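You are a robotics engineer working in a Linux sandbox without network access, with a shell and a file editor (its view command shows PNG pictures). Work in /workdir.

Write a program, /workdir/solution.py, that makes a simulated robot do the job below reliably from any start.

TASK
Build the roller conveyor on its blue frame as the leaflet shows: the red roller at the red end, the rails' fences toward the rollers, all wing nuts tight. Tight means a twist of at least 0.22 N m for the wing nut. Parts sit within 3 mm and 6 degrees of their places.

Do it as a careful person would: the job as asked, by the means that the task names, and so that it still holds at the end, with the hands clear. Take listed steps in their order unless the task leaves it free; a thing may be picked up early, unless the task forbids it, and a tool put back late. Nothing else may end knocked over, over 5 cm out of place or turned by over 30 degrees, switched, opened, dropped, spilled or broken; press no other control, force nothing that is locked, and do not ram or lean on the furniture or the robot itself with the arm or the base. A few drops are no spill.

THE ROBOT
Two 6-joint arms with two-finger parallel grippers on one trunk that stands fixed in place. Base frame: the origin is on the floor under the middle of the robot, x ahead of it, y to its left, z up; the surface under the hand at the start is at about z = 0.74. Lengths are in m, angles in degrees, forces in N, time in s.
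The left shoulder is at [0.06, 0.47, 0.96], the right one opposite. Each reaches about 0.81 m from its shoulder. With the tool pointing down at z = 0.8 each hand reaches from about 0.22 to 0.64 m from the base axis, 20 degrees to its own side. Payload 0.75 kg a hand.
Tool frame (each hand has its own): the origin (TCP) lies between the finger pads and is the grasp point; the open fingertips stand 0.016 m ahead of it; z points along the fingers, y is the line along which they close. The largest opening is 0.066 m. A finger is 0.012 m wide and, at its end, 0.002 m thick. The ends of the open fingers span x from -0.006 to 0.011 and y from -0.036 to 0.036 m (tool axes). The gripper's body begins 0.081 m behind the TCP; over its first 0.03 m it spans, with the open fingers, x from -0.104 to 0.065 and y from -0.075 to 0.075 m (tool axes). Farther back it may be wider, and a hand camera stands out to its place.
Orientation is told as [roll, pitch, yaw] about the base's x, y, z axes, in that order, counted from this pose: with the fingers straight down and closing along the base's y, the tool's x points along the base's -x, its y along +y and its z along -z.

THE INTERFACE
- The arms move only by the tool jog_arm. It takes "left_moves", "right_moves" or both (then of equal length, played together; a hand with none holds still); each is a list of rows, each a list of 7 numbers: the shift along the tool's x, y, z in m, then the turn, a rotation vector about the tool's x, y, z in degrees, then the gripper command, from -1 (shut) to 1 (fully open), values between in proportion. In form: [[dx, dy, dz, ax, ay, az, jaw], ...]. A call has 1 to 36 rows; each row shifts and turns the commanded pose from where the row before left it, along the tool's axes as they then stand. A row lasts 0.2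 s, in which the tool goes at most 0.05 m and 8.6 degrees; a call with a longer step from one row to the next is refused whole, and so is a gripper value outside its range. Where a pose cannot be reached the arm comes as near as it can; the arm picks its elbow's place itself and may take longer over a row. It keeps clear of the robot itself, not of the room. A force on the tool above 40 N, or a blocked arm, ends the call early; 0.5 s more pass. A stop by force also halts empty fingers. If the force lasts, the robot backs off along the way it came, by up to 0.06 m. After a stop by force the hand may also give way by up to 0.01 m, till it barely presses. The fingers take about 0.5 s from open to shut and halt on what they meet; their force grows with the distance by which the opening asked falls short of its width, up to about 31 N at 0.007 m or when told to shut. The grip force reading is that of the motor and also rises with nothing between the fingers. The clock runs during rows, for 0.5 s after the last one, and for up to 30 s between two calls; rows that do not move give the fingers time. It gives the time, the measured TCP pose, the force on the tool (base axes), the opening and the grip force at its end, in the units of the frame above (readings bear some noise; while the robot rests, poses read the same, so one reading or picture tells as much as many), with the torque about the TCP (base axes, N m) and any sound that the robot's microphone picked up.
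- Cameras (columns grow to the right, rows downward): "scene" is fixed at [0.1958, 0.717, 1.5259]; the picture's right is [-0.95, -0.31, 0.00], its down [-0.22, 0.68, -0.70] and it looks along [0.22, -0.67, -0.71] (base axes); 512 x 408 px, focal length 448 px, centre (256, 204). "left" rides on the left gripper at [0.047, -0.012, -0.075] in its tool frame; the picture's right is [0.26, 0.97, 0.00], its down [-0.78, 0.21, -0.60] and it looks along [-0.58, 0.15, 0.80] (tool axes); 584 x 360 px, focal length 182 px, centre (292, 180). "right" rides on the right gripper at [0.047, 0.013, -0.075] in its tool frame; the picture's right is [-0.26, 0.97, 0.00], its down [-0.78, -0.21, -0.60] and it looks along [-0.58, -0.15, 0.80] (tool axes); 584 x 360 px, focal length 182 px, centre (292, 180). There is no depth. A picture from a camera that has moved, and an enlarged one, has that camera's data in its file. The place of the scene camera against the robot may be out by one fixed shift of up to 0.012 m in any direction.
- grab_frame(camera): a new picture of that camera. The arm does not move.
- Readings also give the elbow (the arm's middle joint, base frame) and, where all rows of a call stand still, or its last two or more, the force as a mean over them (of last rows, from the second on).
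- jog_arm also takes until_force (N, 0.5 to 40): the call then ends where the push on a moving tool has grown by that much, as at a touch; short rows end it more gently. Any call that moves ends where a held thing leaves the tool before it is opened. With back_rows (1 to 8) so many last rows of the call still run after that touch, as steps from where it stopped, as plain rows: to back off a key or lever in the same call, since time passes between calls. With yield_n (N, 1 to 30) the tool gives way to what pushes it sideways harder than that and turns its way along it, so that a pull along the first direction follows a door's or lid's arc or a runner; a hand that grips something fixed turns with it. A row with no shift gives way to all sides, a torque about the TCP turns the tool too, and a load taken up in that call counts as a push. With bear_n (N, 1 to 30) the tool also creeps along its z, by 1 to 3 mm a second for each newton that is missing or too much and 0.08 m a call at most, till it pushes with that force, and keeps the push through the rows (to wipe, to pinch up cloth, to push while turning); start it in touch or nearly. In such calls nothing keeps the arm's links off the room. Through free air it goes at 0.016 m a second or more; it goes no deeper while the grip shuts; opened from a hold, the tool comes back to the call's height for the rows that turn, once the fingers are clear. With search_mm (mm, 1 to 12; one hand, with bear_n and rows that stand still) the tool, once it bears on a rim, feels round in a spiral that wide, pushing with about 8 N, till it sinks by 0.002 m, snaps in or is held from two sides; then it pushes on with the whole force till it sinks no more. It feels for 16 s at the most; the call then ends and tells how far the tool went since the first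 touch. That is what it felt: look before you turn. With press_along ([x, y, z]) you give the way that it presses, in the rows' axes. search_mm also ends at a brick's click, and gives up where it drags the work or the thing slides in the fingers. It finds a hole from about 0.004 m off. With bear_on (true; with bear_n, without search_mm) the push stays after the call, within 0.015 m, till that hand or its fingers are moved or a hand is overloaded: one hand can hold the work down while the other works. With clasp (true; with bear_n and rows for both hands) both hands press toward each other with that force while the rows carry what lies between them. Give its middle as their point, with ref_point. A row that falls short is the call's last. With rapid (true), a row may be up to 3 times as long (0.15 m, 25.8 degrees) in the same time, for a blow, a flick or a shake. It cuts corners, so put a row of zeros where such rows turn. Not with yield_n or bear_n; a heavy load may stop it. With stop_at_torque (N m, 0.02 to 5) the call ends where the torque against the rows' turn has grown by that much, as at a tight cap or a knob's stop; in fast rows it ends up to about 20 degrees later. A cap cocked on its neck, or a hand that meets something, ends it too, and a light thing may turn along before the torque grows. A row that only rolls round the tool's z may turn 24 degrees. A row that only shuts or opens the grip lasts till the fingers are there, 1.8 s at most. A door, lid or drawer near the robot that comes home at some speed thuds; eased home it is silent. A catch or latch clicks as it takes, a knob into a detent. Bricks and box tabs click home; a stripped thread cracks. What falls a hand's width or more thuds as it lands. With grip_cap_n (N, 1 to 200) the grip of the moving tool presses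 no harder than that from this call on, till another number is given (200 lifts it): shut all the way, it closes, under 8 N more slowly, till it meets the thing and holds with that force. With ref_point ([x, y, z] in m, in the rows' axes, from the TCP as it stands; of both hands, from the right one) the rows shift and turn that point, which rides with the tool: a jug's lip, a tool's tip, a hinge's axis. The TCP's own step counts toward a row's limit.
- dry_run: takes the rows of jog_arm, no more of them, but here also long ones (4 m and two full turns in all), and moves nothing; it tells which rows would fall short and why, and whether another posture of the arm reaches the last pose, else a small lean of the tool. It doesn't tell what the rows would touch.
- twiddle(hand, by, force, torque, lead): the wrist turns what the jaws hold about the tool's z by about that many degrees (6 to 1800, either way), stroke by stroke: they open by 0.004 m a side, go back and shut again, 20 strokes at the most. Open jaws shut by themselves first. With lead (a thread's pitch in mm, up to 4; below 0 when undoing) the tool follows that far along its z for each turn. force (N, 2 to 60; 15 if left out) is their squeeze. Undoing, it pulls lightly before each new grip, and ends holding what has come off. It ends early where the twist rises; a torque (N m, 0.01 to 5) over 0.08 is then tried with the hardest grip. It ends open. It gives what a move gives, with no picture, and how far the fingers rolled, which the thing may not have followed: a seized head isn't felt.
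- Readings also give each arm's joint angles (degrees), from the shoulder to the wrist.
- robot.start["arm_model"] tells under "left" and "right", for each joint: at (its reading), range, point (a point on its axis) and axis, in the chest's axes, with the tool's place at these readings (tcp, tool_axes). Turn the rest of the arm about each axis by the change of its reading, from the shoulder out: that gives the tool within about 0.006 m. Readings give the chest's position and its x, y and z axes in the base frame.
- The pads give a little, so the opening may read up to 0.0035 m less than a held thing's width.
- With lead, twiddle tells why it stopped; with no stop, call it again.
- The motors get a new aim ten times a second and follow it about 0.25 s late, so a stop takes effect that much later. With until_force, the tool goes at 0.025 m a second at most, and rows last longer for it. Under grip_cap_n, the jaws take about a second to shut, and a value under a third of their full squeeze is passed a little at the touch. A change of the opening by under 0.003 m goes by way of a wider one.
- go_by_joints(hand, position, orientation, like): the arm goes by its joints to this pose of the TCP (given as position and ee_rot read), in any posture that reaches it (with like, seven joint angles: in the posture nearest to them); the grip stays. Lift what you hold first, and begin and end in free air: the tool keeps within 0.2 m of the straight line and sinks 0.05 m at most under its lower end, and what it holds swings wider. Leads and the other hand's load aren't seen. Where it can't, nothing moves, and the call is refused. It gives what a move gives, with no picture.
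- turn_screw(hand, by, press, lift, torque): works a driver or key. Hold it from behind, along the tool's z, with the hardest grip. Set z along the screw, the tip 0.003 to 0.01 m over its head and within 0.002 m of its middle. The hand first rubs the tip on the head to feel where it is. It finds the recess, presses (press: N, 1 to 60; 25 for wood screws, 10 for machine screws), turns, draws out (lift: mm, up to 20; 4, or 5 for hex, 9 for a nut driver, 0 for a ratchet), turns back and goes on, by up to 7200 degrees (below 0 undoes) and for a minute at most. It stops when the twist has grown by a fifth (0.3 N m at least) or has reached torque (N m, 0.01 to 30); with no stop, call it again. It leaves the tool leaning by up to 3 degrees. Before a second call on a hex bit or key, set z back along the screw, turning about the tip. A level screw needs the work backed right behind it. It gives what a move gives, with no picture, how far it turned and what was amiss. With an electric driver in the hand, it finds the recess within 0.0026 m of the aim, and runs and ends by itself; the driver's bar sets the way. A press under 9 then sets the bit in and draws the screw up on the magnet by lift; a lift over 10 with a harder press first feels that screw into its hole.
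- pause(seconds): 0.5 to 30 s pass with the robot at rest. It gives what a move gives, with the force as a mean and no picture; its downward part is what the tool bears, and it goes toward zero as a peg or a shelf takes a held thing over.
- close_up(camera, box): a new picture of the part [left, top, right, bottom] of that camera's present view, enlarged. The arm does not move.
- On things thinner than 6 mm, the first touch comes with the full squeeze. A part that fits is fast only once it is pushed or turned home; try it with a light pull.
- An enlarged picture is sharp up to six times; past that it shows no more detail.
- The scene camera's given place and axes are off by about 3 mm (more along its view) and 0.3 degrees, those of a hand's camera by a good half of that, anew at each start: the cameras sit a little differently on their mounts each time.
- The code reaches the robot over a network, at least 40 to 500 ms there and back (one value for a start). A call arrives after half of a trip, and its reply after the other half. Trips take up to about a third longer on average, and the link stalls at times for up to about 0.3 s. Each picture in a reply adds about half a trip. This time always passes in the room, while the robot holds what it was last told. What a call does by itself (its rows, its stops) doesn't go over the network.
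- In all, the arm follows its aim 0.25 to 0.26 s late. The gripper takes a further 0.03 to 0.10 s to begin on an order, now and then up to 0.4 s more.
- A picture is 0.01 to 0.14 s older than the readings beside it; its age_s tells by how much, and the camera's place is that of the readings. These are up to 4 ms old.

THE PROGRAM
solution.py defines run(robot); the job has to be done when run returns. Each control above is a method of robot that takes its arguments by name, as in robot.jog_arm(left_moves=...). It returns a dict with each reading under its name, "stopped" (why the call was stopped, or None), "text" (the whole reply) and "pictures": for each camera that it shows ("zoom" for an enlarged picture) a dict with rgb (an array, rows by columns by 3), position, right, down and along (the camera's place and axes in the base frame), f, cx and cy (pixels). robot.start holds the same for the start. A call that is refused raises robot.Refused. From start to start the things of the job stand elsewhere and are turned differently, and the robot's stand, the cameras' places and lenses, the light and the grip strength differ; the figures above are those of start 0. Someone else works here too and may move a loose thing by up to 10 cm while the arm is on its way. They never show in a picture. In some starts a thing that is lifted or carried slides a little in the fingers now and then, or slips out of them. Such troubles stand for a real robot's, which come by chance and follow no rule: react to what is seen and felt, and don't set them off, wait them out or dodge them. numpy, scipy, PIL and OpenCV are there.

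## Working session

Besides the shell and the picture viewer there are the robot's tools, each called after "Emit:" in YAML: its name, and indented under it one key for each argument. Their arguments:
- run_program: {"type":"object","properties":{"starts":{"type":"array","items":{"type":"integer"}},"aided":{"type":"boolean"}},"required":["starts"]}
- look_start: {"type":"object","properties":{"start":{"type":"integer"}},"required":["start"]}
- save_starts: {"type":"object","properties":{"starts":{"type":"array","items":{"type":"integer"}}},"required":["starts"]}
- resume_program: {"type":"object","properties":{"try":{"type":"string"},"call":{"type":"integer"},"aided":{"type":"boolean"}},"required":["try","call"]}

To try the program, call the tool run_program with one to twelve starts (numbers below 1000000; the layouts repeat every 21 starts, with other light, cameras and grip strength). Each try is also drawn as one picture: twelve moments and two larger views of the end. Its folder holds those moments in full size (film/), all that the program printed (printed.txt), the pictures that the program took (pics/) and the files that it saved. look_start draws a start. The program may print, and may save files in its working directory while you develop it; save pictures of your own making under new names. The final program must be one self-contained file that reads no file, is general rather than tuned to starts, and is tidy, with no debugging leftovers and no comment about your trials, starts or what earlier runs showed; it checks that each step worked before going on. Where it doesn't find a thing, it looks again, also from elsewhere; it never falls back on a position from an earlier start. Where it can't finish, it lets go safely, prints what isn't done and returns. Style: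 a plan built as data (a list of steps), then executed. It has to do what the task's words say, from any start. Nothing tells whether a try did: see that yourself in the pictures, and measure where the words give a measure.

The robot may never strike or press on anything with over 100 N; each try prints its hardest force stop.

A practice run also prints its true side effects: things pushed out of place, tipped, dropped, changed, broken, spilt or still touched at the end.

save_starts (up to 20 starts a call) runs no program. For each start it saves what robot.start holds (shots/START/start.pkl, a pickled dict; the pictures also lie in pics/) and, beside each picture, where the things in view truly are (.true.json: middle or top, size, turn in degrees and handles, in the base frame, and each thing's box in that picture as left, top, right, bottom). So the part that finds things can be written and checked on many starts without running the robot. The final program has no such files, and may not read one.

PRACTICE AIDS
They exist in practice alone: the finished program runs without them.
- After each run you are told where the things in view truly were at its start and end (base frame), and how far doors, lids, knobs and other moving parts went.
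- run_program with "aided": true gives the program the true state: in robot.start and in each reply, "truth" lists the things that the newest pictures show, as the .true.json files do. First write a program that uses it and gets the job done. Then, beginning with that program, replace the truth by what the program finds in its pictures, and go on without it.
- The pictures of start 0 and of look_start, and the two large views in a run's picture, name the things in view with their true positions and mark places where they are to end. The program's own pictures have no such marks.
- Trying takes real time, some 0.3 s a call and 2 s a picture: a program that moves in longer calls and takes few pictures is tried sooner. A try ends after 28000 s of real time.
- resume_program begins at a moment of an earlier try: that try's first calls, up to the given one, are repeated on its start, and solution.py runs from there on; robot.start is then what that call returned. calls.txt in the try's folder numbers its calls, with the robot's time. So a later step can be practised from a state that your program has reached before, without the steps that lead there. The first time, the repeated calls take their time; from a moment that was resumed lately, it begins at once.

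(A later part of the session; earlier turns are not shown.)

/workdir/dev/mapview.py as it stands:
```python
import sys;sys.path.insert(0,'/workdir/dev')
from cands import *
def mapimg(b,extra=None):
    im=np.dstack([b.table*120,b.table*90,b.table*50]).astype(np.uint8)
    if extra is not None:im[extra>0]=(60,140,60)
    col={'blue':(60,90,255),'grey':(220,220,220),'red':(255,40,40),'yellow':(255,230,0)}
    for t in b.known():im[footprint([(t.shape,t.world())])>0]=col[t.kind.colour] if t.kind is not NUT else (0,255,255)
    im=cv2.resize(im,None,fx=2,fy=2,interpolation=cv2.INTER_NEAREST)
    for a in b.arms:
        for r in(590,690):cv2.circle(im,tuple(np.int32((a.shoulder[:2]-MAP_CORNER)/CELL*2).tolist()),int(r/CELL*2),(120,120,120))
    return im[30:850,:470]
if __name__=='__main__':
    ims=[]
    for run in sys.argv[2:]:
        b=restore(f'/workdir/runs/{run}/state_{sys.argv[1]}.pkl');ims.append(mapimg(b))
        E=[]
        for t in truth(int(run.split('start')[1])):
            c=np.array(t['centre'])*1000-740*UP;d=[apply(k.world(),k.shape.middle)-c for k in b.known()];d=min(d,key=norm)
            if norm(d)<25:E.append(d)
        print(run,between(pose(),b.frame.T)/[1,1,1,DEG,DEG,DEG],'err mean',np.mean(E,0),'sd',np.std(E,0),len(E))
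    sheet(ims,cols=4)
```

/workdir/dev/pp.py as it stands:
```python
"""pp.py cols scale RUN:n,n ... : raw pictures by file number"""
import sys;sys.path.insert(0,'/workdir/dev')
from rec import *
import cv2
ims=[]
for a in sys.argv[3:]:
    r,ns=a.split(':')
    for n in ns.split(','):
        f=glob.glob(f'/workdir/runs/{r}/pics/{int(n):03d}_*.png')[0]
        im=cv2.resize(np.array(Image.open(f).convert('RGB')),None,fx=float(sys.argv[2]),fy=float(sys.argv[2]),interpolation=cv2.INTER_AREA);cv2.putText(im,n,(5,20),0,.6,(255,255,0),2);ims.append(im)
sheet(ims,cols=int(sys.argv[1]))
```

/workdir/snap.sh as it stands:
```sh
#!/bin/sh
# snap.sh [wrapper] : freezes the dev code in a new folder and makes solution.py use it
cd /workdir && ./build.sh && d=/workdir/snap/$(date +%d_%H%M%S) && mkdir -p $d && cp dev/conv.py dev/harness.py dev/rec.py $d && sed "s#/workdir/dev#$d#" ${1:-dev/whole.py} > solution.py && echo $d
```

```bash
cd /workdir && export OMP_NUM_THREADS=1 OPENBLAS_NUM_THREADS=1; cat /tmp/dry?.txt | sed -E 's/^([0-9]+) [0-9]+s/\1/' > /tmp/old.txt; (timeout 550 python dev/dry.py 0 1 2 3 4 5 6 7 8 9 10 > /tmp/dryA.txt 2>&1 &) ; timeout 550 python dev/dry.py 11 12 13 14 15 16 17 18 19 > /tmp/dryB.txt 2>&1; while pgrep -f dev/dry.py >/dev/null; do sleep 2; done; cat /tmp/dry?.txt | sed -E 's/^([0-9]+) [0-9]+s/\1/' > /tmp/new.txt; python - <<'E'
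import difflib
for a,b in zip(open('/tmp/old.txt'),open('/tmp/new.txt')):
    a,b=a.split(),b.split();d=[(a[i:j],b[k:l]) for t,i,j,k,l in difflib.SequenceMatcher(None,a,b).get_opcodes() if t!='equal']
    if d:print(a[0],d)
E
wc -l /tmp/new.txt; tail -2 /tmp/s1.txt
```

```text
1 [(['buL5', 'nuR15*', 'nuL10*', 'nuR15*', 'nuL10*'], ['buL20', 'nuR5*', 'nuL5*', 'nuR20*', 'nuL5*']), (['0.4,'], ['0.5,'])]
2 [(['buR0*'], ['buR5*']), (['buL0'], []), ([], ['buR0*', 'buL5']), (['nuR5*'], ['nuR0*']), (['<-40', 'c0.4/0', 'c0.4/0>'], []), (['<145'], ['<105']), (['0.3,'], ['0.4,'])]
3 [(['buR0*', 'buL15'], ['buR25']), ([], ['buR35!*', 'buL15']), (['buR40*', 'buL10'], []), (['nuR15*', 'nuL0*'], ['nuR10*', 'nuL5*']), (['<-32'], ['<-48']), (['<137'], ['<153'])]
4 [(['buR10*'], ['buR15*']), (['buR10*', 'buL10', 'buR10*', 'buL10', 'buR10*', 'buL15'], ['buR5*', 'buL5', 'buR5*', 'buL5', 'buR5*', 'buL5']), (['nuR20*', 'nuL5*'], ['nuR15*', 'nuL10*']), (['0.4,'], ['0.5,'])]
5 [(['buR15*'], ['buR10*']), (['nuR20*'], ['nuR5*'])]
6 [(['buL20'], ['buL15']), (['0.3,'], ['0.4,'])]
7 [(['0.4,'], ['0.5,'])]
8 [([], ['raL0*', 'raL0*', '<-96', 'c0.3/10', 'c0.1/0>', 'buR10']), ([], ['buR20']), ([], ['buR15*', 'buL5', 'buR25*', 'buL5', 'buR5*', 'buL5']), (['buL10', 'buR15*', 'buL10', 'buR20*', 'buL10', 'buR0*', 'buL10', 'buR0*', 'buL10', 'buR0*', 'buL10'], ['buL5']), (['roL0/5', 'raL5'], ['roL0', 'raL0']), (['<-136', 'c1.6/20'], ['<-40', 'c0.8/10'])]
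9 [(['nuL10*', 'roL10/14*', 'roR16/15*'], ['nuL5*', 'roL10/18*', 'roR18/10*'])]
10 [(['nuL5*'], ['nuL0*']), (['0.3,'], ['0.4,'])]
11 [(['buL5'], ['buL0']), (['ctr[0.4,'], ['ctr[0.5,'])]
12 [(['0.6]'], ['0.7]'])]
13 [(['<-64'], ['<-48']), (['buR25', 'buR30!*'], ['raR0*', 'raR5*', '<-72', 'c0.0/0', 'c0.0/0>', 'buR15', 'buR30*', 'buR10', 'buR15*']), (['buR15*', 'buL20', 'nuR25*', 'nuR15*', 'nuL5*', 'roL15/18*', 'roR14/10*', 'roL25/29', 'roL10/18', 'roL5/7'], ['nuR0*', 'nuL0*', 'nuR10*', 'nuL0*', 'roL5/11*', 'roR7/5*', 'roL15/21', 'roL5/11', 'roL0']), (['raR20', 'raR0', '<-72', 'c0.4/0', 'c0.4/0>'], ['raR10', 'raR5']), (['<121'], ['<105']), (['1.3,'], ['1.0,'])]
15 [(['buR15'], ['buR10']), (['nuR10*'], ['nuR5*'])]
17 [([], ['buL20', 'buR30*']), (['buR30*', 'buL15'], []), (['nuR20*', 'nuL0*'], ['nuR10*', 'nuL5*']), (['0.2,'], ['0.3,'])]
18 [(['nuR5*'], ['nuR0*']), (['0.3,'], ['0.4,'])]
19 [(['nuR10*'], ['nuR0*']), (['raL20*'], ['raL15*']), (['buL20'], ['buL15', 'buR25']), (['buL15', 'buR10*', 'buL10'], ['buL5'])]
20 /tmp/new.txt
10 45 13s  <35> roR14/10* roL15/21 roL5/16 roL0 roR0 raR15 raL10 <-40> nuL0 nuL0 nuR0 nuR0 <110> ctr[0.0, 0.4, 1.3, 0.2]
10 -45 21s  raR0* raL20* <-35> roR7* roL10/18 roL0/5 roL0 roR0 raR10 raL20* raL5 nuL0 nuL0 nuR0 nuR0 <140> ctr[0.0, 0.4, 1.1, 0.2]
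```

```bash
cd /workdir
./snap.sh
```

```text
/workdir/snap/23_101344
```

Emit:
run_program:
  starts: [110,112,118,119,128,129,134,135,136,138,139,141]

```text
start 110: the program ran to its end; ended at 1474 s after 604 calls; force stops 0; side effects: none; picture: runs/032_start110/film.png
truly, at the start (base frame, m): saddle bush middle [0.456, -0.385, 0.754], turned 87.0 degrees; saddle bush middle [0.627, -0.372, 0.754], turned -111.0 degrees; saddle bush middle [0.397, -0.243, 0.754], turned 175.0 degrees; saddle bush middle [0.523, -0.24, 0.754], turned -115.0 degrees; saddle bush middle [0.523, -0.286, 0.754], turned 74.0 degrees; saddle bush middle [0.339, -0.312, 0.754], turned 113.0 degrees; saddle bush middle [0.441, -0.333, 0.754], turned 90.0 degrees; saddle bush middle [0.289, -0.284, 0.754], turned -76.0 degrees; steel roller middle [0.384, 0.283, 0.775], turned -2.0 degrees; steel roller middle [0.6, 0.274, 0.775], turned -2.0 degrees; steel roller middle [0.528, 0.277, 0.775], turned -2.0 degrees; brake roller middle [0.456, 0.28, 0.775], turned -2.0 degrees; guide rail middle [0.368, -0.046, 0.755], turned -87.0 degrees; guide rail middle [0.293, -0.016, 0.755], turned -90.0 degrees; wing nut middle [0.479, -0.312, 0.75], turned -92.0 degrees; wing nut middle [0.394, -0.391, 0.75], turned 135.0 degrees
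truly, at the end (base frame, m): saddle bush middle [0.627, -0.372, 0.754], turned -111.0 degrees; saddle bush middle [0.397, -0.243, 0.754], turned 175.0 degrees; saddle bush middle [0.523, -0.24, 0.754], turned -115.0 degrees; saddle bush middle [0.523, -0.286, 0.754], turned 74.0 degrees; saddle bush middle [0.339, -0.312, 0.754], turned 113.0 degrees; saddle bush middle [0.441, -0.333, 0.754], turned 90.0 degrees; saddle bush middle [0.289, -0.284, 0.754], turned -76.0 degrees; steel roller middle [0.384, 0.283, 0.775], turned -2.0 degrees; steel roller middle [0.6, 0.274, 0.775], turned -2.0 degrees; steel roller middle [0.528, 0.277, 0.775], turned -2.0 degrees; brake roller middle [0.456, 0.28, 0.775], turned -2.0 degrees; guide rail middle [0.368, -0.046, 0.755], turned -87.0 degrees; guide rail middle [0.293, -0.016, 0.755], turned -90.0 degrees; wing nut middle [0.479, -0.312, 0.75], turned -92.0 degrees; wing nut middle [0.394, -0.391, 0.75], turned 135.0 degrees; wing nut middle [0.671, -0.235, 0.75], turned 129.0 degrees
Trying to find the frame and the parts: a steel roller is not found.
Trying to find the frame and the parts: a steel roller is not found.
gave up at 0 find the frame and the parts
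cpu 883 s, 195 MB

start 112: the program ran to its end; ended at 2589 s after 1644 calls; force stops 0; side effects: none; picture: runs/032_start112/film.png
truly, at the start (base frame, m): saddle bush middle [0.395, -0.308, 0.754], turned 45.0 degrees; saddle bush middle [0.487, -0.4, 0.754], turned -169.0 degrees; saddle bush middle [0.495, -0.256, 0.754], turned 135.0 degrees; saddle bush middle [0.628, -0.232, 0.754], turned -142.0 degrees; saddle bush middle [0.742, -0.311, 0.754], turned -97.0 degrees; saddle bush middle [0.334, -0.351, 0.754], turned 123.0 degrees; saddle bush middle [0.665, -0.316, 0.754], turned -84.0 degrees; saddle bush middle [0.658, -0.189, 0.754], turned -102.0 degrees; steel roller middle [0.361, 0.231, 0.775], turned 4.0 degrees; steel roller middle [0.576, 0.246, 0.775], turned 4.0 degrees; steel roller middle [0.504, 0.241, 0.775], turned 4.0 degrees; brake roller middle [0.432, 0.236, 0.775], turned 4.0 degrees; guide rail middle [0.364, -0.102, 0.755], turned -91.0 degrees; guide rail middle [0.289, -0.004, 0.755], turned -89.0 degrees; wing nut middle [0.434, -0.424, 0.75], turned -31.0 degrees; wing nut middle [0.416, -0.263, 0.75], turned -20.0 degrees
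truly, at the end (base frame, m): saddle bush middle [0.567, -0.132, 0.786], turned 91.0 degrees; saddle bush middle [0.427, -0.134, 0.786], turned -89.0 degrees; saddle bush middle [0.565, -0.062, 0.786], turned 91.0 degrees; saddle bush middle [0.425, -0.065, 0.786], turned -89.0 degrees; saddle bush middle [0.423, 0.076, 0.786], turned -89.0 degrees; saddle bush middle [0.564, 0.009, 0.786], turned -89.0 degrees; steel roller middle [0.497, -0.064, 0.789], turned 91.0 degrees; steel roller middle [0.494, 0.078, 0.789], turned 91.0 degrees; steel roller middle [0.496, 0.007, 0.789], turned 91.0 degrees; brake roller middle [0.497, -0.133, 0.789], turned -89.0 degrees; guide rail middle [0.572, -0.026, 0.815], turned -89.0 degrees; guide rail middle [0.419, -0.029, 0.815], turned 91.0 degrees; wing nut middle [0.574, -0.174, 0.814], turned 171.0 degrees; wing nut middle [0.422, -0.177, 0.814], turned -175.0 degrees; wing nut middle [0.568, 0.122, 0.814], turned -86.0 degrees; wing nut middle [0.416, 0.119, 0.814], turned 76.0 degrees
Trying to screw a wing nut tight at the blue end: the wing nut is not where it was thought to be.
cpu 140 s, 195 MB

start 118: the program ran to its end; ended at 2497 s after 1425 calls; force stops 0; side effects: none; picture: runs/032_start118/film.png
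truly, at the start (base frame, m): saddle bush middle [0.467, -0.248, 0.754], turned -11.0 degrees; saddle bush middle [0.345, -0.306, 0.754], turned 122.0 degrees; saddle bush middle [0.639, -0.209, 0.754], turned -74.0 degrees; saddle bush middle [0.644, -0.11, 0.754], turned -78.0 degrees; saddle bush middle [0.544, -0.257, 0.754], turned 10.0 degrees; saddle bush middle [0.43, -0.347, 0.754], turned 81.0 degrees; saddle bush middle [0.356, -0.383, 0.754], turned -94.0 degrees; saddle bush middle [0.566, -0.362, 0.754], turned 91.0 degrees; steel roller middle [0.328, 0.258, 0.775], turned -4.0 degrees; steel roller middle [0.543, 0.241, 0.775], turned -4.0 degrees; steel roller middle [0.471, 0.247, 0.775], turned -4.0 degrees; brake roller middle [0.4, 0.252, 0.775], turned -4.0 degrees; guide rail middle [0.377, -0.008, 0.755], turned -96.0 degrees; guide rail middle [0.296, -0.054, 0.755], turned -89.0 degrees; wing nut middle [0.292, -0.314, 0.75], turned 89.0 degrees; wing nut middle [0.45, -0.403, 0.75], turned -35.0 degrees
truly, at the end (base frame, m): saddle bush middle [0.563, 0.004, 0.786], turned 91.0 degrees; saddle bush middle [0.562, 0.074, 0.786], turned -89.0 degrees; saddle bush middle [0.422, 0.071, 0.786], turned -89.0 degrees; saddle bush middle [0.426, -0.138, 0.786], turned 91.0 degrees; saddle bush middle [0.425, -0.068, 0.786], turned 91.0 degrees; saddle bush middle [0.565, -0.066, 0.786], turned 91.0 degrees; steel roller middle [0.496, -0.068, 0.789], turned -89.0 degrees; steel roller middle [0.491, 0.072, 0.789], turned 91.0 degrees; steel roller middle [0.493, 0.003, 0.789], turned 91.0 degrees; brake roller middle [0.496, -0.137, 0.789], turned -89.0 degrees; guide rail middle [0.571, -0.03, 0.815], turned -89.0 degrees; guide rail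 middle [0.419, -0.033, 0.815], turned 91.0 degrees; wing nut middle [0.573, -0.179, 0.814], turned 164.0 degrees; wing nut middle [0.421, -0.181, 0.814], turned 176.0 degrees; wing nut middle [0.568, 0.117, 0.814], turned 92.0 degrees; wing nut middle [0.416, 0.115, 0.814], turned -103.0 degrees
Trying to set a saddle bush into its notch: the guide rail is not where it was thought to be.
cpu 110 s, 198 MB

start 119: the program ran to its end; ended at 2497 s after 1443 calls; force stops 2, the hardest at 46 N; side effects: none; picture: runs/032_start119/film.png
truly, at the start (base frame, m): saddle bush middle [0.715, -0.287, 0.754], turned -165.0 degrees; saddle bush middle [0.283, -0.335, 0.754], turned -58.0 degrees; saddle bush middle [0.592, -0.23, 0.754], turned 105.0 degrees; saddle bush middle [0.644, -0.223, 0.754], turned 28.0 degrees; saddle bush middle [0.429, -0.378, 0.754], turned 21.0 degrees; saddle bush middle [0.671, -0.357, 0.754], turned 59.0 degrees; saddle bush middle [0.345, -0.278, 0.754], turned -133.0 degrees; saddle bush middle [0.505, -0.376, 0.754], turned 46.0 degrees; steel roller middle [0.381, 0.231, 0.775], turned 8.0 degrees; steel roller middle [0.595, 0.262, 0.775], turned 8.0 degrees; steel roller middle [0.524, 0.252, 0.775], turned 8.0 degrees; brake roller middle [0.453, 0.241, 0.775], turned 8.0 degrees; guide rail middle [0.385, -0.081, 0.755], turned -88.0 degrees; guide rail middle [0.302, -0.044, 0.755], turned -84.0 degrees; wing nut middle [0.46, -0.299, 0.75], turned 30.0 degrees; wing nut middle [0.535, -0.303, 0.75], turned 66.0 degrees
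truly, at the end (base frame, m): saddle bush middle [0.563, -0.064, 0.786], turned -88.0 degrees; saddle bush middle [0.562, 0.006, 0.786], turned 92.0 degrees; saddle bush middle [0.426, -0.138, 0.786], turned 92.0 degrees; saddle bush middle [0.419, 0.072, 0.786], turned 92.0 degrees; saddle bush middle [0.566, -0.134, 0.786], turned -88.0 degrees; saddle bush middle [0.424, -0.068, 0.786], turned 92.0 degrees; steel roller middle [0.494, -0.067, 0.789], turned -88.0 degrees; steel roller middle [0.49, 0.074, 0.789], turned 92.0 degrees; steel roller middle [0.491, 0.004, 0.789], turned 92.0 degrees; brake roller middle [0.496, -0.136, 0.789], turned -88.0 degrees; guide rail middle [0.569, -0.028, 0.815], turned -88.0 degrees; guide rail middle [0.417, -0.033, 0.815], turned 92.0 degrees; wing nut middle [0.573, -0.177, 0.814], turned 168.0 degrees; wing nut middle [0.421, -0.181, 0.814], turned 178.0 degrees; wing nut middle [0.413, 0.115, 0.814], turned 78.0 degrees; wing nut middle [0.564, 0.119, 0.814], turned 97.0 degrees
Trying to lay the other parts ready for the hands that will fit them: the right arm was stopped: stopped in row 5 (right hand): the force on the tool passed its limit at 46 N (the readings are from after the stop); the commanded pose is now the measured one.
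Trying to lay the other parts ready for the hands that will fit them: the right arm was stopped: stopped in row 5 (right hand): the force on the tool passed its limit at 40 N (the readings are from after the stop); the commanded pose is now the measured one.
cpu 119 s, 195 MB

start 128: the program ran to its end; ended at 1993 s after 1387 calls; force stops 0; side effects: none; picture: runs/032_start128/film.png
truly, at the start (base frame, m): saddle bush middle [0.297, -0.15, 0.754], turned -104.0 degrees; saddle bush middle [0.604, -0.251, 0.754], turned -120.0 degrees; saddle bush middle [0.484, -0.296, 0.754], turned 52.0 degrees; saddle bush middle [0.353, -0.292, 0.754], turned -49.0 degrees; saddle bush middle [0.381, -0.169, 0.754], turned 122.0 degrees; saddle bush middle [0.655, -0.037, 0.754], turned -24.0 degrees; saddle bush middle [0.432, -0.223, 0.754], turned 13.0 degrees; saddle bush middle [0.286, -0.109, 0.754], turned -17.0 degrees; steel roller middle [0.335, 0.355, 0.775], turned -1.0 degrees; steel roller middle [0.551, 0.351, 0.775], turned -1.0 degrees; steel roller middle [0.479, 0.352, 0.775], turned -1.0 degrees; brake roller middle [0.407, 0.353, 0.775], turned -1.0 degrees; guide rail middle [0.375, 0.094, 0.755], turned -87.0 degrees; guide rail middle [0.308, 0.091, 0.755], turned -90.0 degrees; wing nut middle [0.317, -0.211, 0.75], turned 100.0 degrees; wing nut middle [0.457, -0.174, 0.75], turned -154.0 degrees
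truly, at the end (base frame, m): saddle bush middle [0.56, -0.036, 0.786], turned -91.0 degrees; saddle bush middle [0.422, 0.107, 0.786], turned -91.0 degrees; saddle bush middle [0.564, 0.174, 0.786], turned -91.0 degrees; saddle bush middle [0.562, 0.104, 0.786], turned 89.0 degrees; saddle bush middle [0.424, 0.177, 0.786], turned -91.0 degrees; steel roller middle [0.49, 0.035, 0.789], turned 89.0 degrees; steel roller middle [0.494, 0.175, 0.789], turned 89.0 degrees; steel roller middle [0.493, 0.105, 0.789], turned 89.0 degrees; brake roller middle [0.489, -0.035, 0.789], turned 89.0 degrees; guide rail middle [0.416, 0.071, 0.815], turned 89.0 degrees; guide rail middle [0.569, 0.068, 0.815], turned -91.0 degrees; wing nut middle [0.413, -0.076, 0.814], turned -169.0 degrees; wing nut middle [0.565, -0.079, 0.814], turned 0.0 degrees; wing nut middle [0.419, 0.22, 0.814], turned 83.0 degrees; wing nut middle [0.571, 0.217, 0.814], turned 100.0 degrees; dust cap middle [0.495, 0.535, 0.748], turned 90.0 degrees
cpu 95 s, 195 MB

start 129: the program ran to its end; ended at 2239 s after 1457 calls; force stops 0; side effects: none; picture: runs/032_start129/film.png
truly, at the start (base frame, m): saddle bush middle [0.316, -0.148, 0.754], turned -66.0 degrees; saddle bush middle [0.411, -0.216, 0.754], turned 127.0 degrees; saddle bush middle [0.269, -0.16, 0.754], turned -175.0 degrees; saddle bush middle [0.602, -0.189, 0.754], turned 172.0 degrees; saddle bush middle [0.31, -0.326, 0.754], turned 165.0 degrees; saddle bush middle [0.532, -0.138, 0.754], turned 121.0 degrees; saddle bush middle [0.471, -0.239, 0.754], turned 114.0 degrees; saddle bush middle [0.645, -0.081, 0.754], turned -79.0 degrees; steel roller middle [0.305, 0.347, 0.775], turned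 -4.0 degrees; steel roller middle [0.52, 0.33, 0.775], turned -4.0 degrees; steel roller middle [0.448, 0.336, 0.775], turned -4.0 degrees; brake roller middle [0.377, 0.341, 0.775], turned -4.0 degrees; guide rail middle [0.376, 0.016, 0.755], turned -96.0 degrees; guide rail middle [0.297, 0.071, 0.755], turned -90.0 degrees; wing nut middle [0.4, -0.293, 0.75], turned 24.0 degrees; wing nut middle [0.35, -0.249, 0.75], turned -91.0 degrees
truly, at the end (base frame, m): saddle bush middle [0.561, -0.039, 0.786], turned 88.0 degrees; saddle bush middle [0.427, 0.175, 0.786], turned 88.0 degrees; saddle bush middle [0.424, 0.105, 0.786], turned -92.0 degrees; saddle bush middle [0.564, 0.101, 0.786], turned 88.0 degrees; saddle bush middle [0.567, 0.17, 0.786], turned 88.0 degrees; steel roller middle [0.493, 0.033, 0.789], turned 88.0 degrees; steel roller middle [0.497, 0.173, 0.789], turned 88.0 degrees; steel roller middle [0.494, 0.103, 0.789], turned 88.0 degrees; brake roller middle [0.491, -0.036, 0.789], turned 88.0 degrees; guide rail middle [0.419, 0.07, 0.815], turned 88.0 degrees; guide rail middle [0.57, 0.066, 0.815], turned -92.0 degrees; wing nut middle [0.413, -0.077, 0.814], turned 11.0 degrees; wing nut middle [0.423, 0.219, 0.814], turned -95.0 degrees; wing nut middle [0.575, 0.213, 0.814], turned -79.0 degrees; dust cap middle [0.495, 0.535, 0.748], turned 90.0 degrees; roller cradle middle [0.412, 0.339, 0.752], turned -94.0 degrees
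cpu 121 s, 195 MB

start 134: the program ran to its end; ended at 2429 s after 1654 calls; force stops 0; side effects: none; picture: runs/032_start134/film.png
truly, at the start (base frame, m): saddle bush middle [0.504, -0.032, 0.754], turned -68.0 degrees; saddle bush middle [0.409, -0.045, 0.754], turned -23.0 degrees; saddle bush middle [0.571, -0.064, 0.754], turned 125.0 degrees; saddle bush middle [0.321, -0.183, 0.754], turned 159.0 degrees; saddle bush middle [0.295, -0.234, 0.754], turned -84.0 degrees; saddle bush middle [0.469, -0.218, 0.754], turned 129.0 degrees; saddle bush middle [0.586, 0.136, 0.754], turned -90.0 degrees; saddle bush middle [0.475, -0.175, 0.754], turned -180.0 degrees; steel roller middle [0.282, 0.435, 0.775], turned 4.0 degrees; steel roller middle [0.498, 0.449, 0.775], turned 4.0 degrees; steel roller middle [0.426, 0.444, 0.775], turned 4.0 degrees; brake roller middle [0.354, 0.44, 0.775], turned 4.0 degrees; guide rail middle [0.326, 0.112, 0.755], turned -89.0 degrees; guide rail middle [0.257, 0.11, 0.755], turned 90.0 degrees; wing nut middle [0.369, -0.109, 0.75], turned 157.0 degrees; wing nut middle [0.489, -0.076, 0.75], turned 178.0 degrees
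truly, at the end (base frame, m): saddle bush middle [0.372, 0.134, 0.786], turned 90.0 degrees; saddle bush middle [0.372, 0.204, 0.786], turned -90.0 degrees; saddle bush middle [0.372, 0.274, 0.786], turned -90.0 degrees; saddle bush middle [0.512, 0.275, 0.786], turned 90.0 degrees; saddle bush middle [0.512, 0.205, 0.786], turned 90.0 degrees; steel roller middle [0.442, 0.135, 0.789], turned 90.0 degrees; steel roller middle [0.442, 0.274, 0.789], turned 91.0 degrees; steel roller middle [0.443, 0.205, 0.789], turned 90.0 degrees; brake roller middle [0.443, 0.065, 0.789], turned 90.0 degrees; guide rail middle [0.519, 0.17, 0.815], turned -90.0 degrees; guide rail middle [0.366, 0.168, 0.815], turned 90.0 degrees; wing nut middle [0.52, 0.022, 0.814], turned -103.0 degrees; wing nut middle [0.366, 0.317, 0.814], turned -74.0 degrees; wing nut middle [0.368, 0.021, 0.814], turned -159.0 degrees; wing nut middle [0.518, 0.318, 0.814], turned -75.0 degrees; end disc middle [0.31, 0.645, 0.779], turned -90.0 degrees
Trying to set a saddle bush into its notch: the saddle bush is not where it was thought to be.
Trying to screw a wing nut tight at the red end: the wing nut has slipped out.
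Trying to screw a wing nut tight at the red end: the wing nut is not where it was thought to be.
Trying to screw a wing nut tight at the red end: the wing nut is not where it was thought to be.
cpu 145 s, 195 MB

start 135: the program ran to its end; ended at 3017 s after 1753 calls; force stops 0; side effects: none; picture: runs/032_start135/film.png
truly, at the start (base frame, m): saddle bush middle [0.376, -0.287, 0.754], turned -118.0 degrees; saddle bush middle [0.432, -0.402, 0.754], turned 3.0 degrees; saddle bush middle [0.485, -0.237, 0.754], turned -97.0 degrees; saddle bush middle [0.425, -0.337, 0.754], turned 121.0 degrees; saddle bush middle [0.367, -0.333, 0.754], turned 27.0 degrees; saddle bush middle [0.436, -0.234, 0.754], turned 140.0 degrees; saddle bush middle [0.342, -0.382, 0.754], turned 149.0 degrees; saddle bush middle [0.683, -0.238, 0.754], turned -9.0 degrees; steel roller middle [0.317, 0.258, 0.775], turned -2.0 degrees; steel roller middle [0.533, 0.252, 0.775], turned -2.0 degrees; steel roller middle [0.461, 0.254, 0.775], turned -2.0 degrees; brake roller middle [0.389, 0.256, 0.775], turned -2.0 degrees; guide rail middle [0.378, -0.023, 0.755], turned -86.0 degrees; guide rail middle [0.304, -0.11, 0.755], turned -90.0 degrees; wing nut middle [0.373, -0.229, 0.75], turned -57.0 degrees; wing nut middle [0.512, -0.4, 0.75], turned -27.0 degrees
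truly, at the end (base frame, m): saddle bush middle [0.427, -0.065, 0.786], turned -90.0 degrees; saddle bush middle [0.568, -0.135, 0.786], turned 90.0 degrees; saddle bush middle [0.428, 0.005, 0.786], turned -90.0 degrees; saddle bush middle [0.567, 0.005, 0.786], turned 90.0 degrees; saddle bush middle [0.428, -0.135, 0.786], turned 90.0 degrees; saddle bush middle [0.428, 0.075, 0.786], turned 90.0 degrees; saddle bush middle [0.567, -0.065, 0.786], turned 90.0 degrees; steel roller middle [0.498, -0.066, 0.789], turned -90.0 degrees; steel roller middle [0.499, 0.076, 0.789], turned 90.0 degrees; steel roller middle [0.498, 0.006, 0.789], turned 90.0 degrees; brake roller middle [0.5, -0.134, 0.789], turned -90.0 degrees; guide rail middle [0.422, -0.03, 0.815], turned 90.0 degrees; guide rail middle [0.575, -0.03, 0.815], turned -90.0 degrees; wing nut middle [0.421, -0.178, 0.814], turned 2.0 degrees; wing nut middle [0.573, -0.178, 0.814], turned 168.0 degrees; wing nut middle [0.422, 0.118, 0.814], turned -100.0 degrees
Trying to lay the other parts ready for the hands that will fit them: the right arm was stopped: stopped in row 8 (right hand): the held thing left the tool; the commanded pose is now the measured one.
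Trying to lay the other parts ready for the hands that will fit them: the red roller is not where it was thought to be.
Trying to put a guide rail over its studs: the guide rail does not go in.
cpu 121 s, 199 MB

start 136: the program ran to its end; ended at 1976 s after 1404 calls; force stops 0; side effects: none; picture: runs/032_start136/film.png
truly, at the start (base frame, m): saddle bush middle [0.326, -0.288, 0.754], turned -133.0 degrees; saddle bush middle [0.4, -0.255, 0.754], turned 122.0 degrees; saddle bush middle [0.444, -0.302, 0.754], turned 114.0 degrees; saddle bush middle [0.416, -0.348, 0.754], turned -24.0 degrees; saddle bush middle [0.629, -0.073, 0.754], turned -109.0 degrees; saddle bush middle [0.397, -0.406, 0.754], turned 6.0 degrees; saddle bush middle [0.561, -0.353, 0.754], turned 16.0 degrees; saddle bush middle [0.326, -0.352, 0.754], turned -128.0 degrees; steel roller middle [0.378, 0.246, 0.775], turned 22.0 degrees; steel roller middle [0.578, 0.328, 0.775], turned 22.0 degrees; steel roller middle [0.511, 0.301, 0.775], turned 22.0 degrees; brake roller middle [0.444, 0.274, 0.775], turned 22.0 degrees; guide rail middle [0.36, -0.039, 0.755], turned -93.0 degrees; guide rail middle [0.294, -0.048, 0.755], turned -89.0 degrees; wing nut middle [0.292, -0.397, 0.75], turned -177.0 degrees; wing nut middle [0.545, -0.299, 0.75], turned 130.0 degrees
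truly, at the end (base frame, m): saddle bush middle [0.426, -0.07, 0.786], turned -89.0 degrees; saddle bush middle [0.565, 0.003, 0.786], turned 91.0 degrees; saddle bush middle [0.423, 0.07, 0.786], turned -89.0 degrees; saddle bush middle [0.567, -0.137, 0.786], turned 91.0 degrees; saddle bush middle [0.428, -0.14, 0.786], turned 91.0 degrees; saddle bush middle [0.565, -0.067, 0.786], turned -89.0 degrees; steel roller middle [0.496, -0.069, 0.789], turned 91.0 degrees; steel roller middle [0.493, 0.071, 0.789], turned 91.0 degrees; steel roller middle [0.494, 0.002, 0.789], turned 91.0 degrees; brake roller middle [0.497, -0.138, 0.789], turned -89.0 degrees; guide rail middle [0.572, -0.031, 0.815], turned -89.0 degrees; guide rail middle [0.42, -0.036, 0.815], turned 91.0 degrees; wing nut middle [0.574, -0.18, 0.814], turned -9.0 degrees; wing nut middle [0.422, -0.183, 0.814], turned 4.0 degrees; wing nut middle [0.416, 0.113, 0.814], turned -104.0 degrees; wing nut middle [0.568, 0.116, 0.814], turned -86.0 degrees
cpu 96 s, 194 MB

start 138: the program ran to its end; ended at 2316 s after 983 calls; force stops 0; side effects: wing nut on the floor; picture: runs/032_start138/film.png
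truly, at the start (base frame, m): saddle bush middle [0.445, -0.296, 0.754], turned -174.0 degrees; saddle bush middle [0.381, -0.276, 0.754], turned -149.0 degrees; saddle bush middle [0.353, -0.357, 0.754], turned -90.0 degrees; saddle bush middle [0.501, -0.22, 0.754], turned 124.0 degrees; saddle bush middle [0.643, -0.257, 0.754], turned 145.0 degrees; saddle bush middle [0.463, -0.342, 0.754], turned -88.0 degrees; saddle bush middle [0.393, -0.423, 0.754], turned 129.0 degrees; saddle bush middle [0.677, -0.366, 0.754], turned 97.0 degrees; steel roller middle [0.476, 0.269, 0.775], turned 12.0 degrees; steel roller middle [0.688, 0.312, 0.775], turned 12.0 degrees; steel roller middle [0.617, 0.298, 0.775], turned 12.0 degrees; brake roller middle [0.547, 0.283, 0.775], turned 12.0 degrees; guide rail middle [0.421, -0.058, 0.755], turned -85.0 degrees; guide rail middle [0.345, -0.071, 0.755], turned -92.0 degrees; wing nut middle [0.41, -0.35, 0.75], turned -71.0 degrees; wing nut middle [0.581, -0.322, 0.75], turned -137.0 degrees
truly, at the end (base frame, m): saddle bush middle [0.508, -0.137, 0.786], turned -90.0 degrees; saddle bush middle [0.368, -0.139, 0.786], turned -89.0 degrees; saddle bush middle [0.507, -0.067, 0.786], turned 90.0 degrees; saddle bush middle [0.505, 0.003, 0.786], turned 91.0 degrees; saddle bush middle [0.364, 0.071, 0.786], turned -89.0 degrees; saddle bush middle [0.366, 0.001, 0.786], turned -90.0 degrees; saddle bush middle [0.367, -0.069, 0.786], turned -89.0 degrees; saddle bush middle [0.504, 0.073, 0.786], turned 91.0 degrees; steel roller middle [0.688, 0.312, 0.775], turned 12.0 degrees; steel roller middle [0.617, 0.298, 0.775], turned 12.0 degrees; brake roller middle [0.547, 0.283, 0.775], turned 12.0 degrees;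 guide rail middle [0.315, 0.105, 0.755], turned -90.0 degrees; guide rail middle [0.316, -0.23, 0.755], turned -90.0 degrees; wing nut middle [0.41, -0.35, 0.75], turned -71.0 degrees; wing nut middle [0.534, -0.35, 0.75], turned 87.0 degrees; conveyor frame middle [0.436, -0.033, 0.779], turned -89.0 degrees
Trying to lay the other parts ready for the hands that will fit them: the right arm was stopped: stopped in row 8 (right hand): the held thing left the tool; the commanded pose is now the measured one.
Trying to lay the other parts ready for the hands that will fit them: a wing nut is not found.
Trying to lay the other parts ready for the hands that will fit them: a wing nut is not found.
gave up at 10 lay the other parts ready for the hands that will fit them
cpu 1050 s, 195 MB

start 139: the program ran to its end; ended at 2559 s after 1551 calls; force stops 0; side effects: none; picture: runs/032_start139/film.png
truly, at the start (base frame, m): saddle bush middle [0.467, -0.248, 0.754], turned -11.0 degrees; saddle bush middle [0.345, -0.306, 0.754], turned 122.0 degrees; saddle bush middle [0.639, -0.209, 0.754], turned -74.0 degrees; saddle bush middle [0.644, -0.11, 0.754], turned -78.0 degrees; saddle bush middle [0.544, -0.257, 0.754], turned 10.0 degrees; saddle bush middle [0.43, -0.347, 0.754], turned 81.0 degrees; saddle bush middle [0.356, -0.383, 0.754], turned -94.0 degrees; saddle bush middle [0.566, -0.362, 0.754], turned 91.0 degrees; steel roller middle [0.328, 0.258, 0.775], turned -4.0 degrees; steel roller middle [0.543, 0.241, 0.775], turned -4.0 degrees; steel roller middle [0.471, 0.247, 0.775], turned -4.0 degrees; brake roller middle [0.4, 0.252, 0.775], turned -4.0 degrees; guide rail middle [0.377, -0.008, 0.755], turned -96.0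 degrees; guide rail middle [0.296, -0.054, 0.755], turned -89.0 degrees; wing nut middle [0.292, -0.314, 0.75], turned 89.0 degrees; wing nut middle [0.45, -0.403, 0.75], turned -35.0 degrees
truly, at the end (base frame, m): saddle bush middle [0.569, -0.133, 0.786], turned 92.0 degrees; saddle bush middle [0.563, 0.007, 0.786], turned 92.0 degrees; saddle bush middle [0.561, 0.077, 0.786], turned -88.0 degrees; saddle bush middle [0.421, 0.072, 0.786], turned -88.0 degrees; saddle bush middle [0.429, -0.138, 0.786], turned 92.0 degrees; saddle bush middle [0.427, -0.068, 0.786], turned 92.0 degrees; saddle bush middle [0.566, -0.063, 0.786], turned 92.0 degrees; steel roller middle [0.496, -0.065, 0.789], turned -88.0 degrees; steel roller middle [0.49, 0.075, 0.789], turned 92.0 degrees; steel roller middle [0.493, 0.005, 0.789], turned 92.0 degrees; brake roller middle [0.499, -0.135, 0.789], turned -88.0 degrees; guide rail middle [0.571, -0.027, 0.815], turned -88.0 degrees; guide rail middle [0.42, -0.033, 0.815], turned 92.0 degrees; wing nut middle [0.576, -0.175, 0.814], turned 165.0 degrees; wing nut middle [0.424, -0.181, 0.814], turned -177.0 degrees; wing nut middle [0.414, 0.115, 0.814], turned 75.0 degrees
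Trying to set a saddle bush into its notch: the saddle bush is not where it was thought to be.
cpu 134 s, 194 MB

start 141: the program ran to its end; ended at 2496 s after 1457 calls; force stops 0; side effects: none; picture: runs/032_start141/film.png
truly, at the start (base frame, m): saddle bush middle [0.534, -0.288, 0.754], turned -57.0 degrees; saddle bush middle [0.523, -0.212, 0.754], turned 5.0 degrees; saddle bush middle [0.358, -0.194, 0.754], turned -59.0 degrees; saddle bush middle [0.354, -0.248, 0.754], turned 73.0 degrees; saddle bush middle [0.634, -0.124, 0.754], turned -47.0 degrees; saddle bush middle [0.336, -0.315, 0.754], turned 126.0 degrees; saddle bush middle [0.452, -0.297, 0.754], turned -31.0 degrees; saddle bush middle [0.615, -0.275, 0.754], turned -23.0 degrees; steel roller middle [0.404, 0.29, 0.775], turned -1.0 degrees; steel roller middle [0.62, 0.288, 0.775], turned -1.0 degrees; steel roller middle [0.548, 0.289, 0.775], turned -1.0 degrees; brake roller middle [0.476, 0.29, 0.775], turned -1.0 degrees; guide rail middle [0.369, 0.013, 0.755], turned -93.0 degrees; guide rail middle [0.295, -0.122, 0.755], turned 89.0 degrees; wing nut middle [0.391, -0.357, 0.75], turned -37.0 degrees; wing nut middle [0.399, -0.428, 0.75], turned -23.0 degrees
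truly, at the end (base frame, m): saddle bush middle [0.562, -0.069, 0.786], turned 89.0 degrees; saddle bush middle [0.423, 0.072, 0.786], turned -90.0 degrees; saddle bush middle [0.561, -0.139, 0.786], turned 90.0 degrees; saddle bush middle [0.422, 0.003, 0.786], turned -90.0 degrees; saddle bush middle [0.421, -0.067, 0.786], turned 90.0 degrees; saddle bush middle [0.563, 0.002, 0.786], turned 90.0 degrees; steel roller middle [0.492, -0.068, 0.789], turned 89.0 degrees; steel roller middle [0.493, 0.071, 0.789], turned 90.0 degrees; steel roller middle [0.493, 0.002, 0.789], turned 90.0 degrees; brake roller middle [0.491, -0.138, 0.789], turned -91.0 degrees; guide rail middle [0.417, -0.031, 0.815], turned 89.0 degrees; guide rail middle [0.568, -0.033, 0.815], turned -91.0 degrees; wing nut middle [0.415, -0.18, 0.814], turned -174.0 degrees; wing nut middle [0.567, -0.181, 0.814], turned 170.0 degrees; wing nut middle [0.569, 0.115, 0.814], turned -90.0 degrees; wing nut middle [0.417, 0.116, 0.814], turned -106.0 degrees
Trying to lay the other parts ready for the hands that will fit them: the red roller is not where it was thought to be.
cpu 130 s, 197 MB
```

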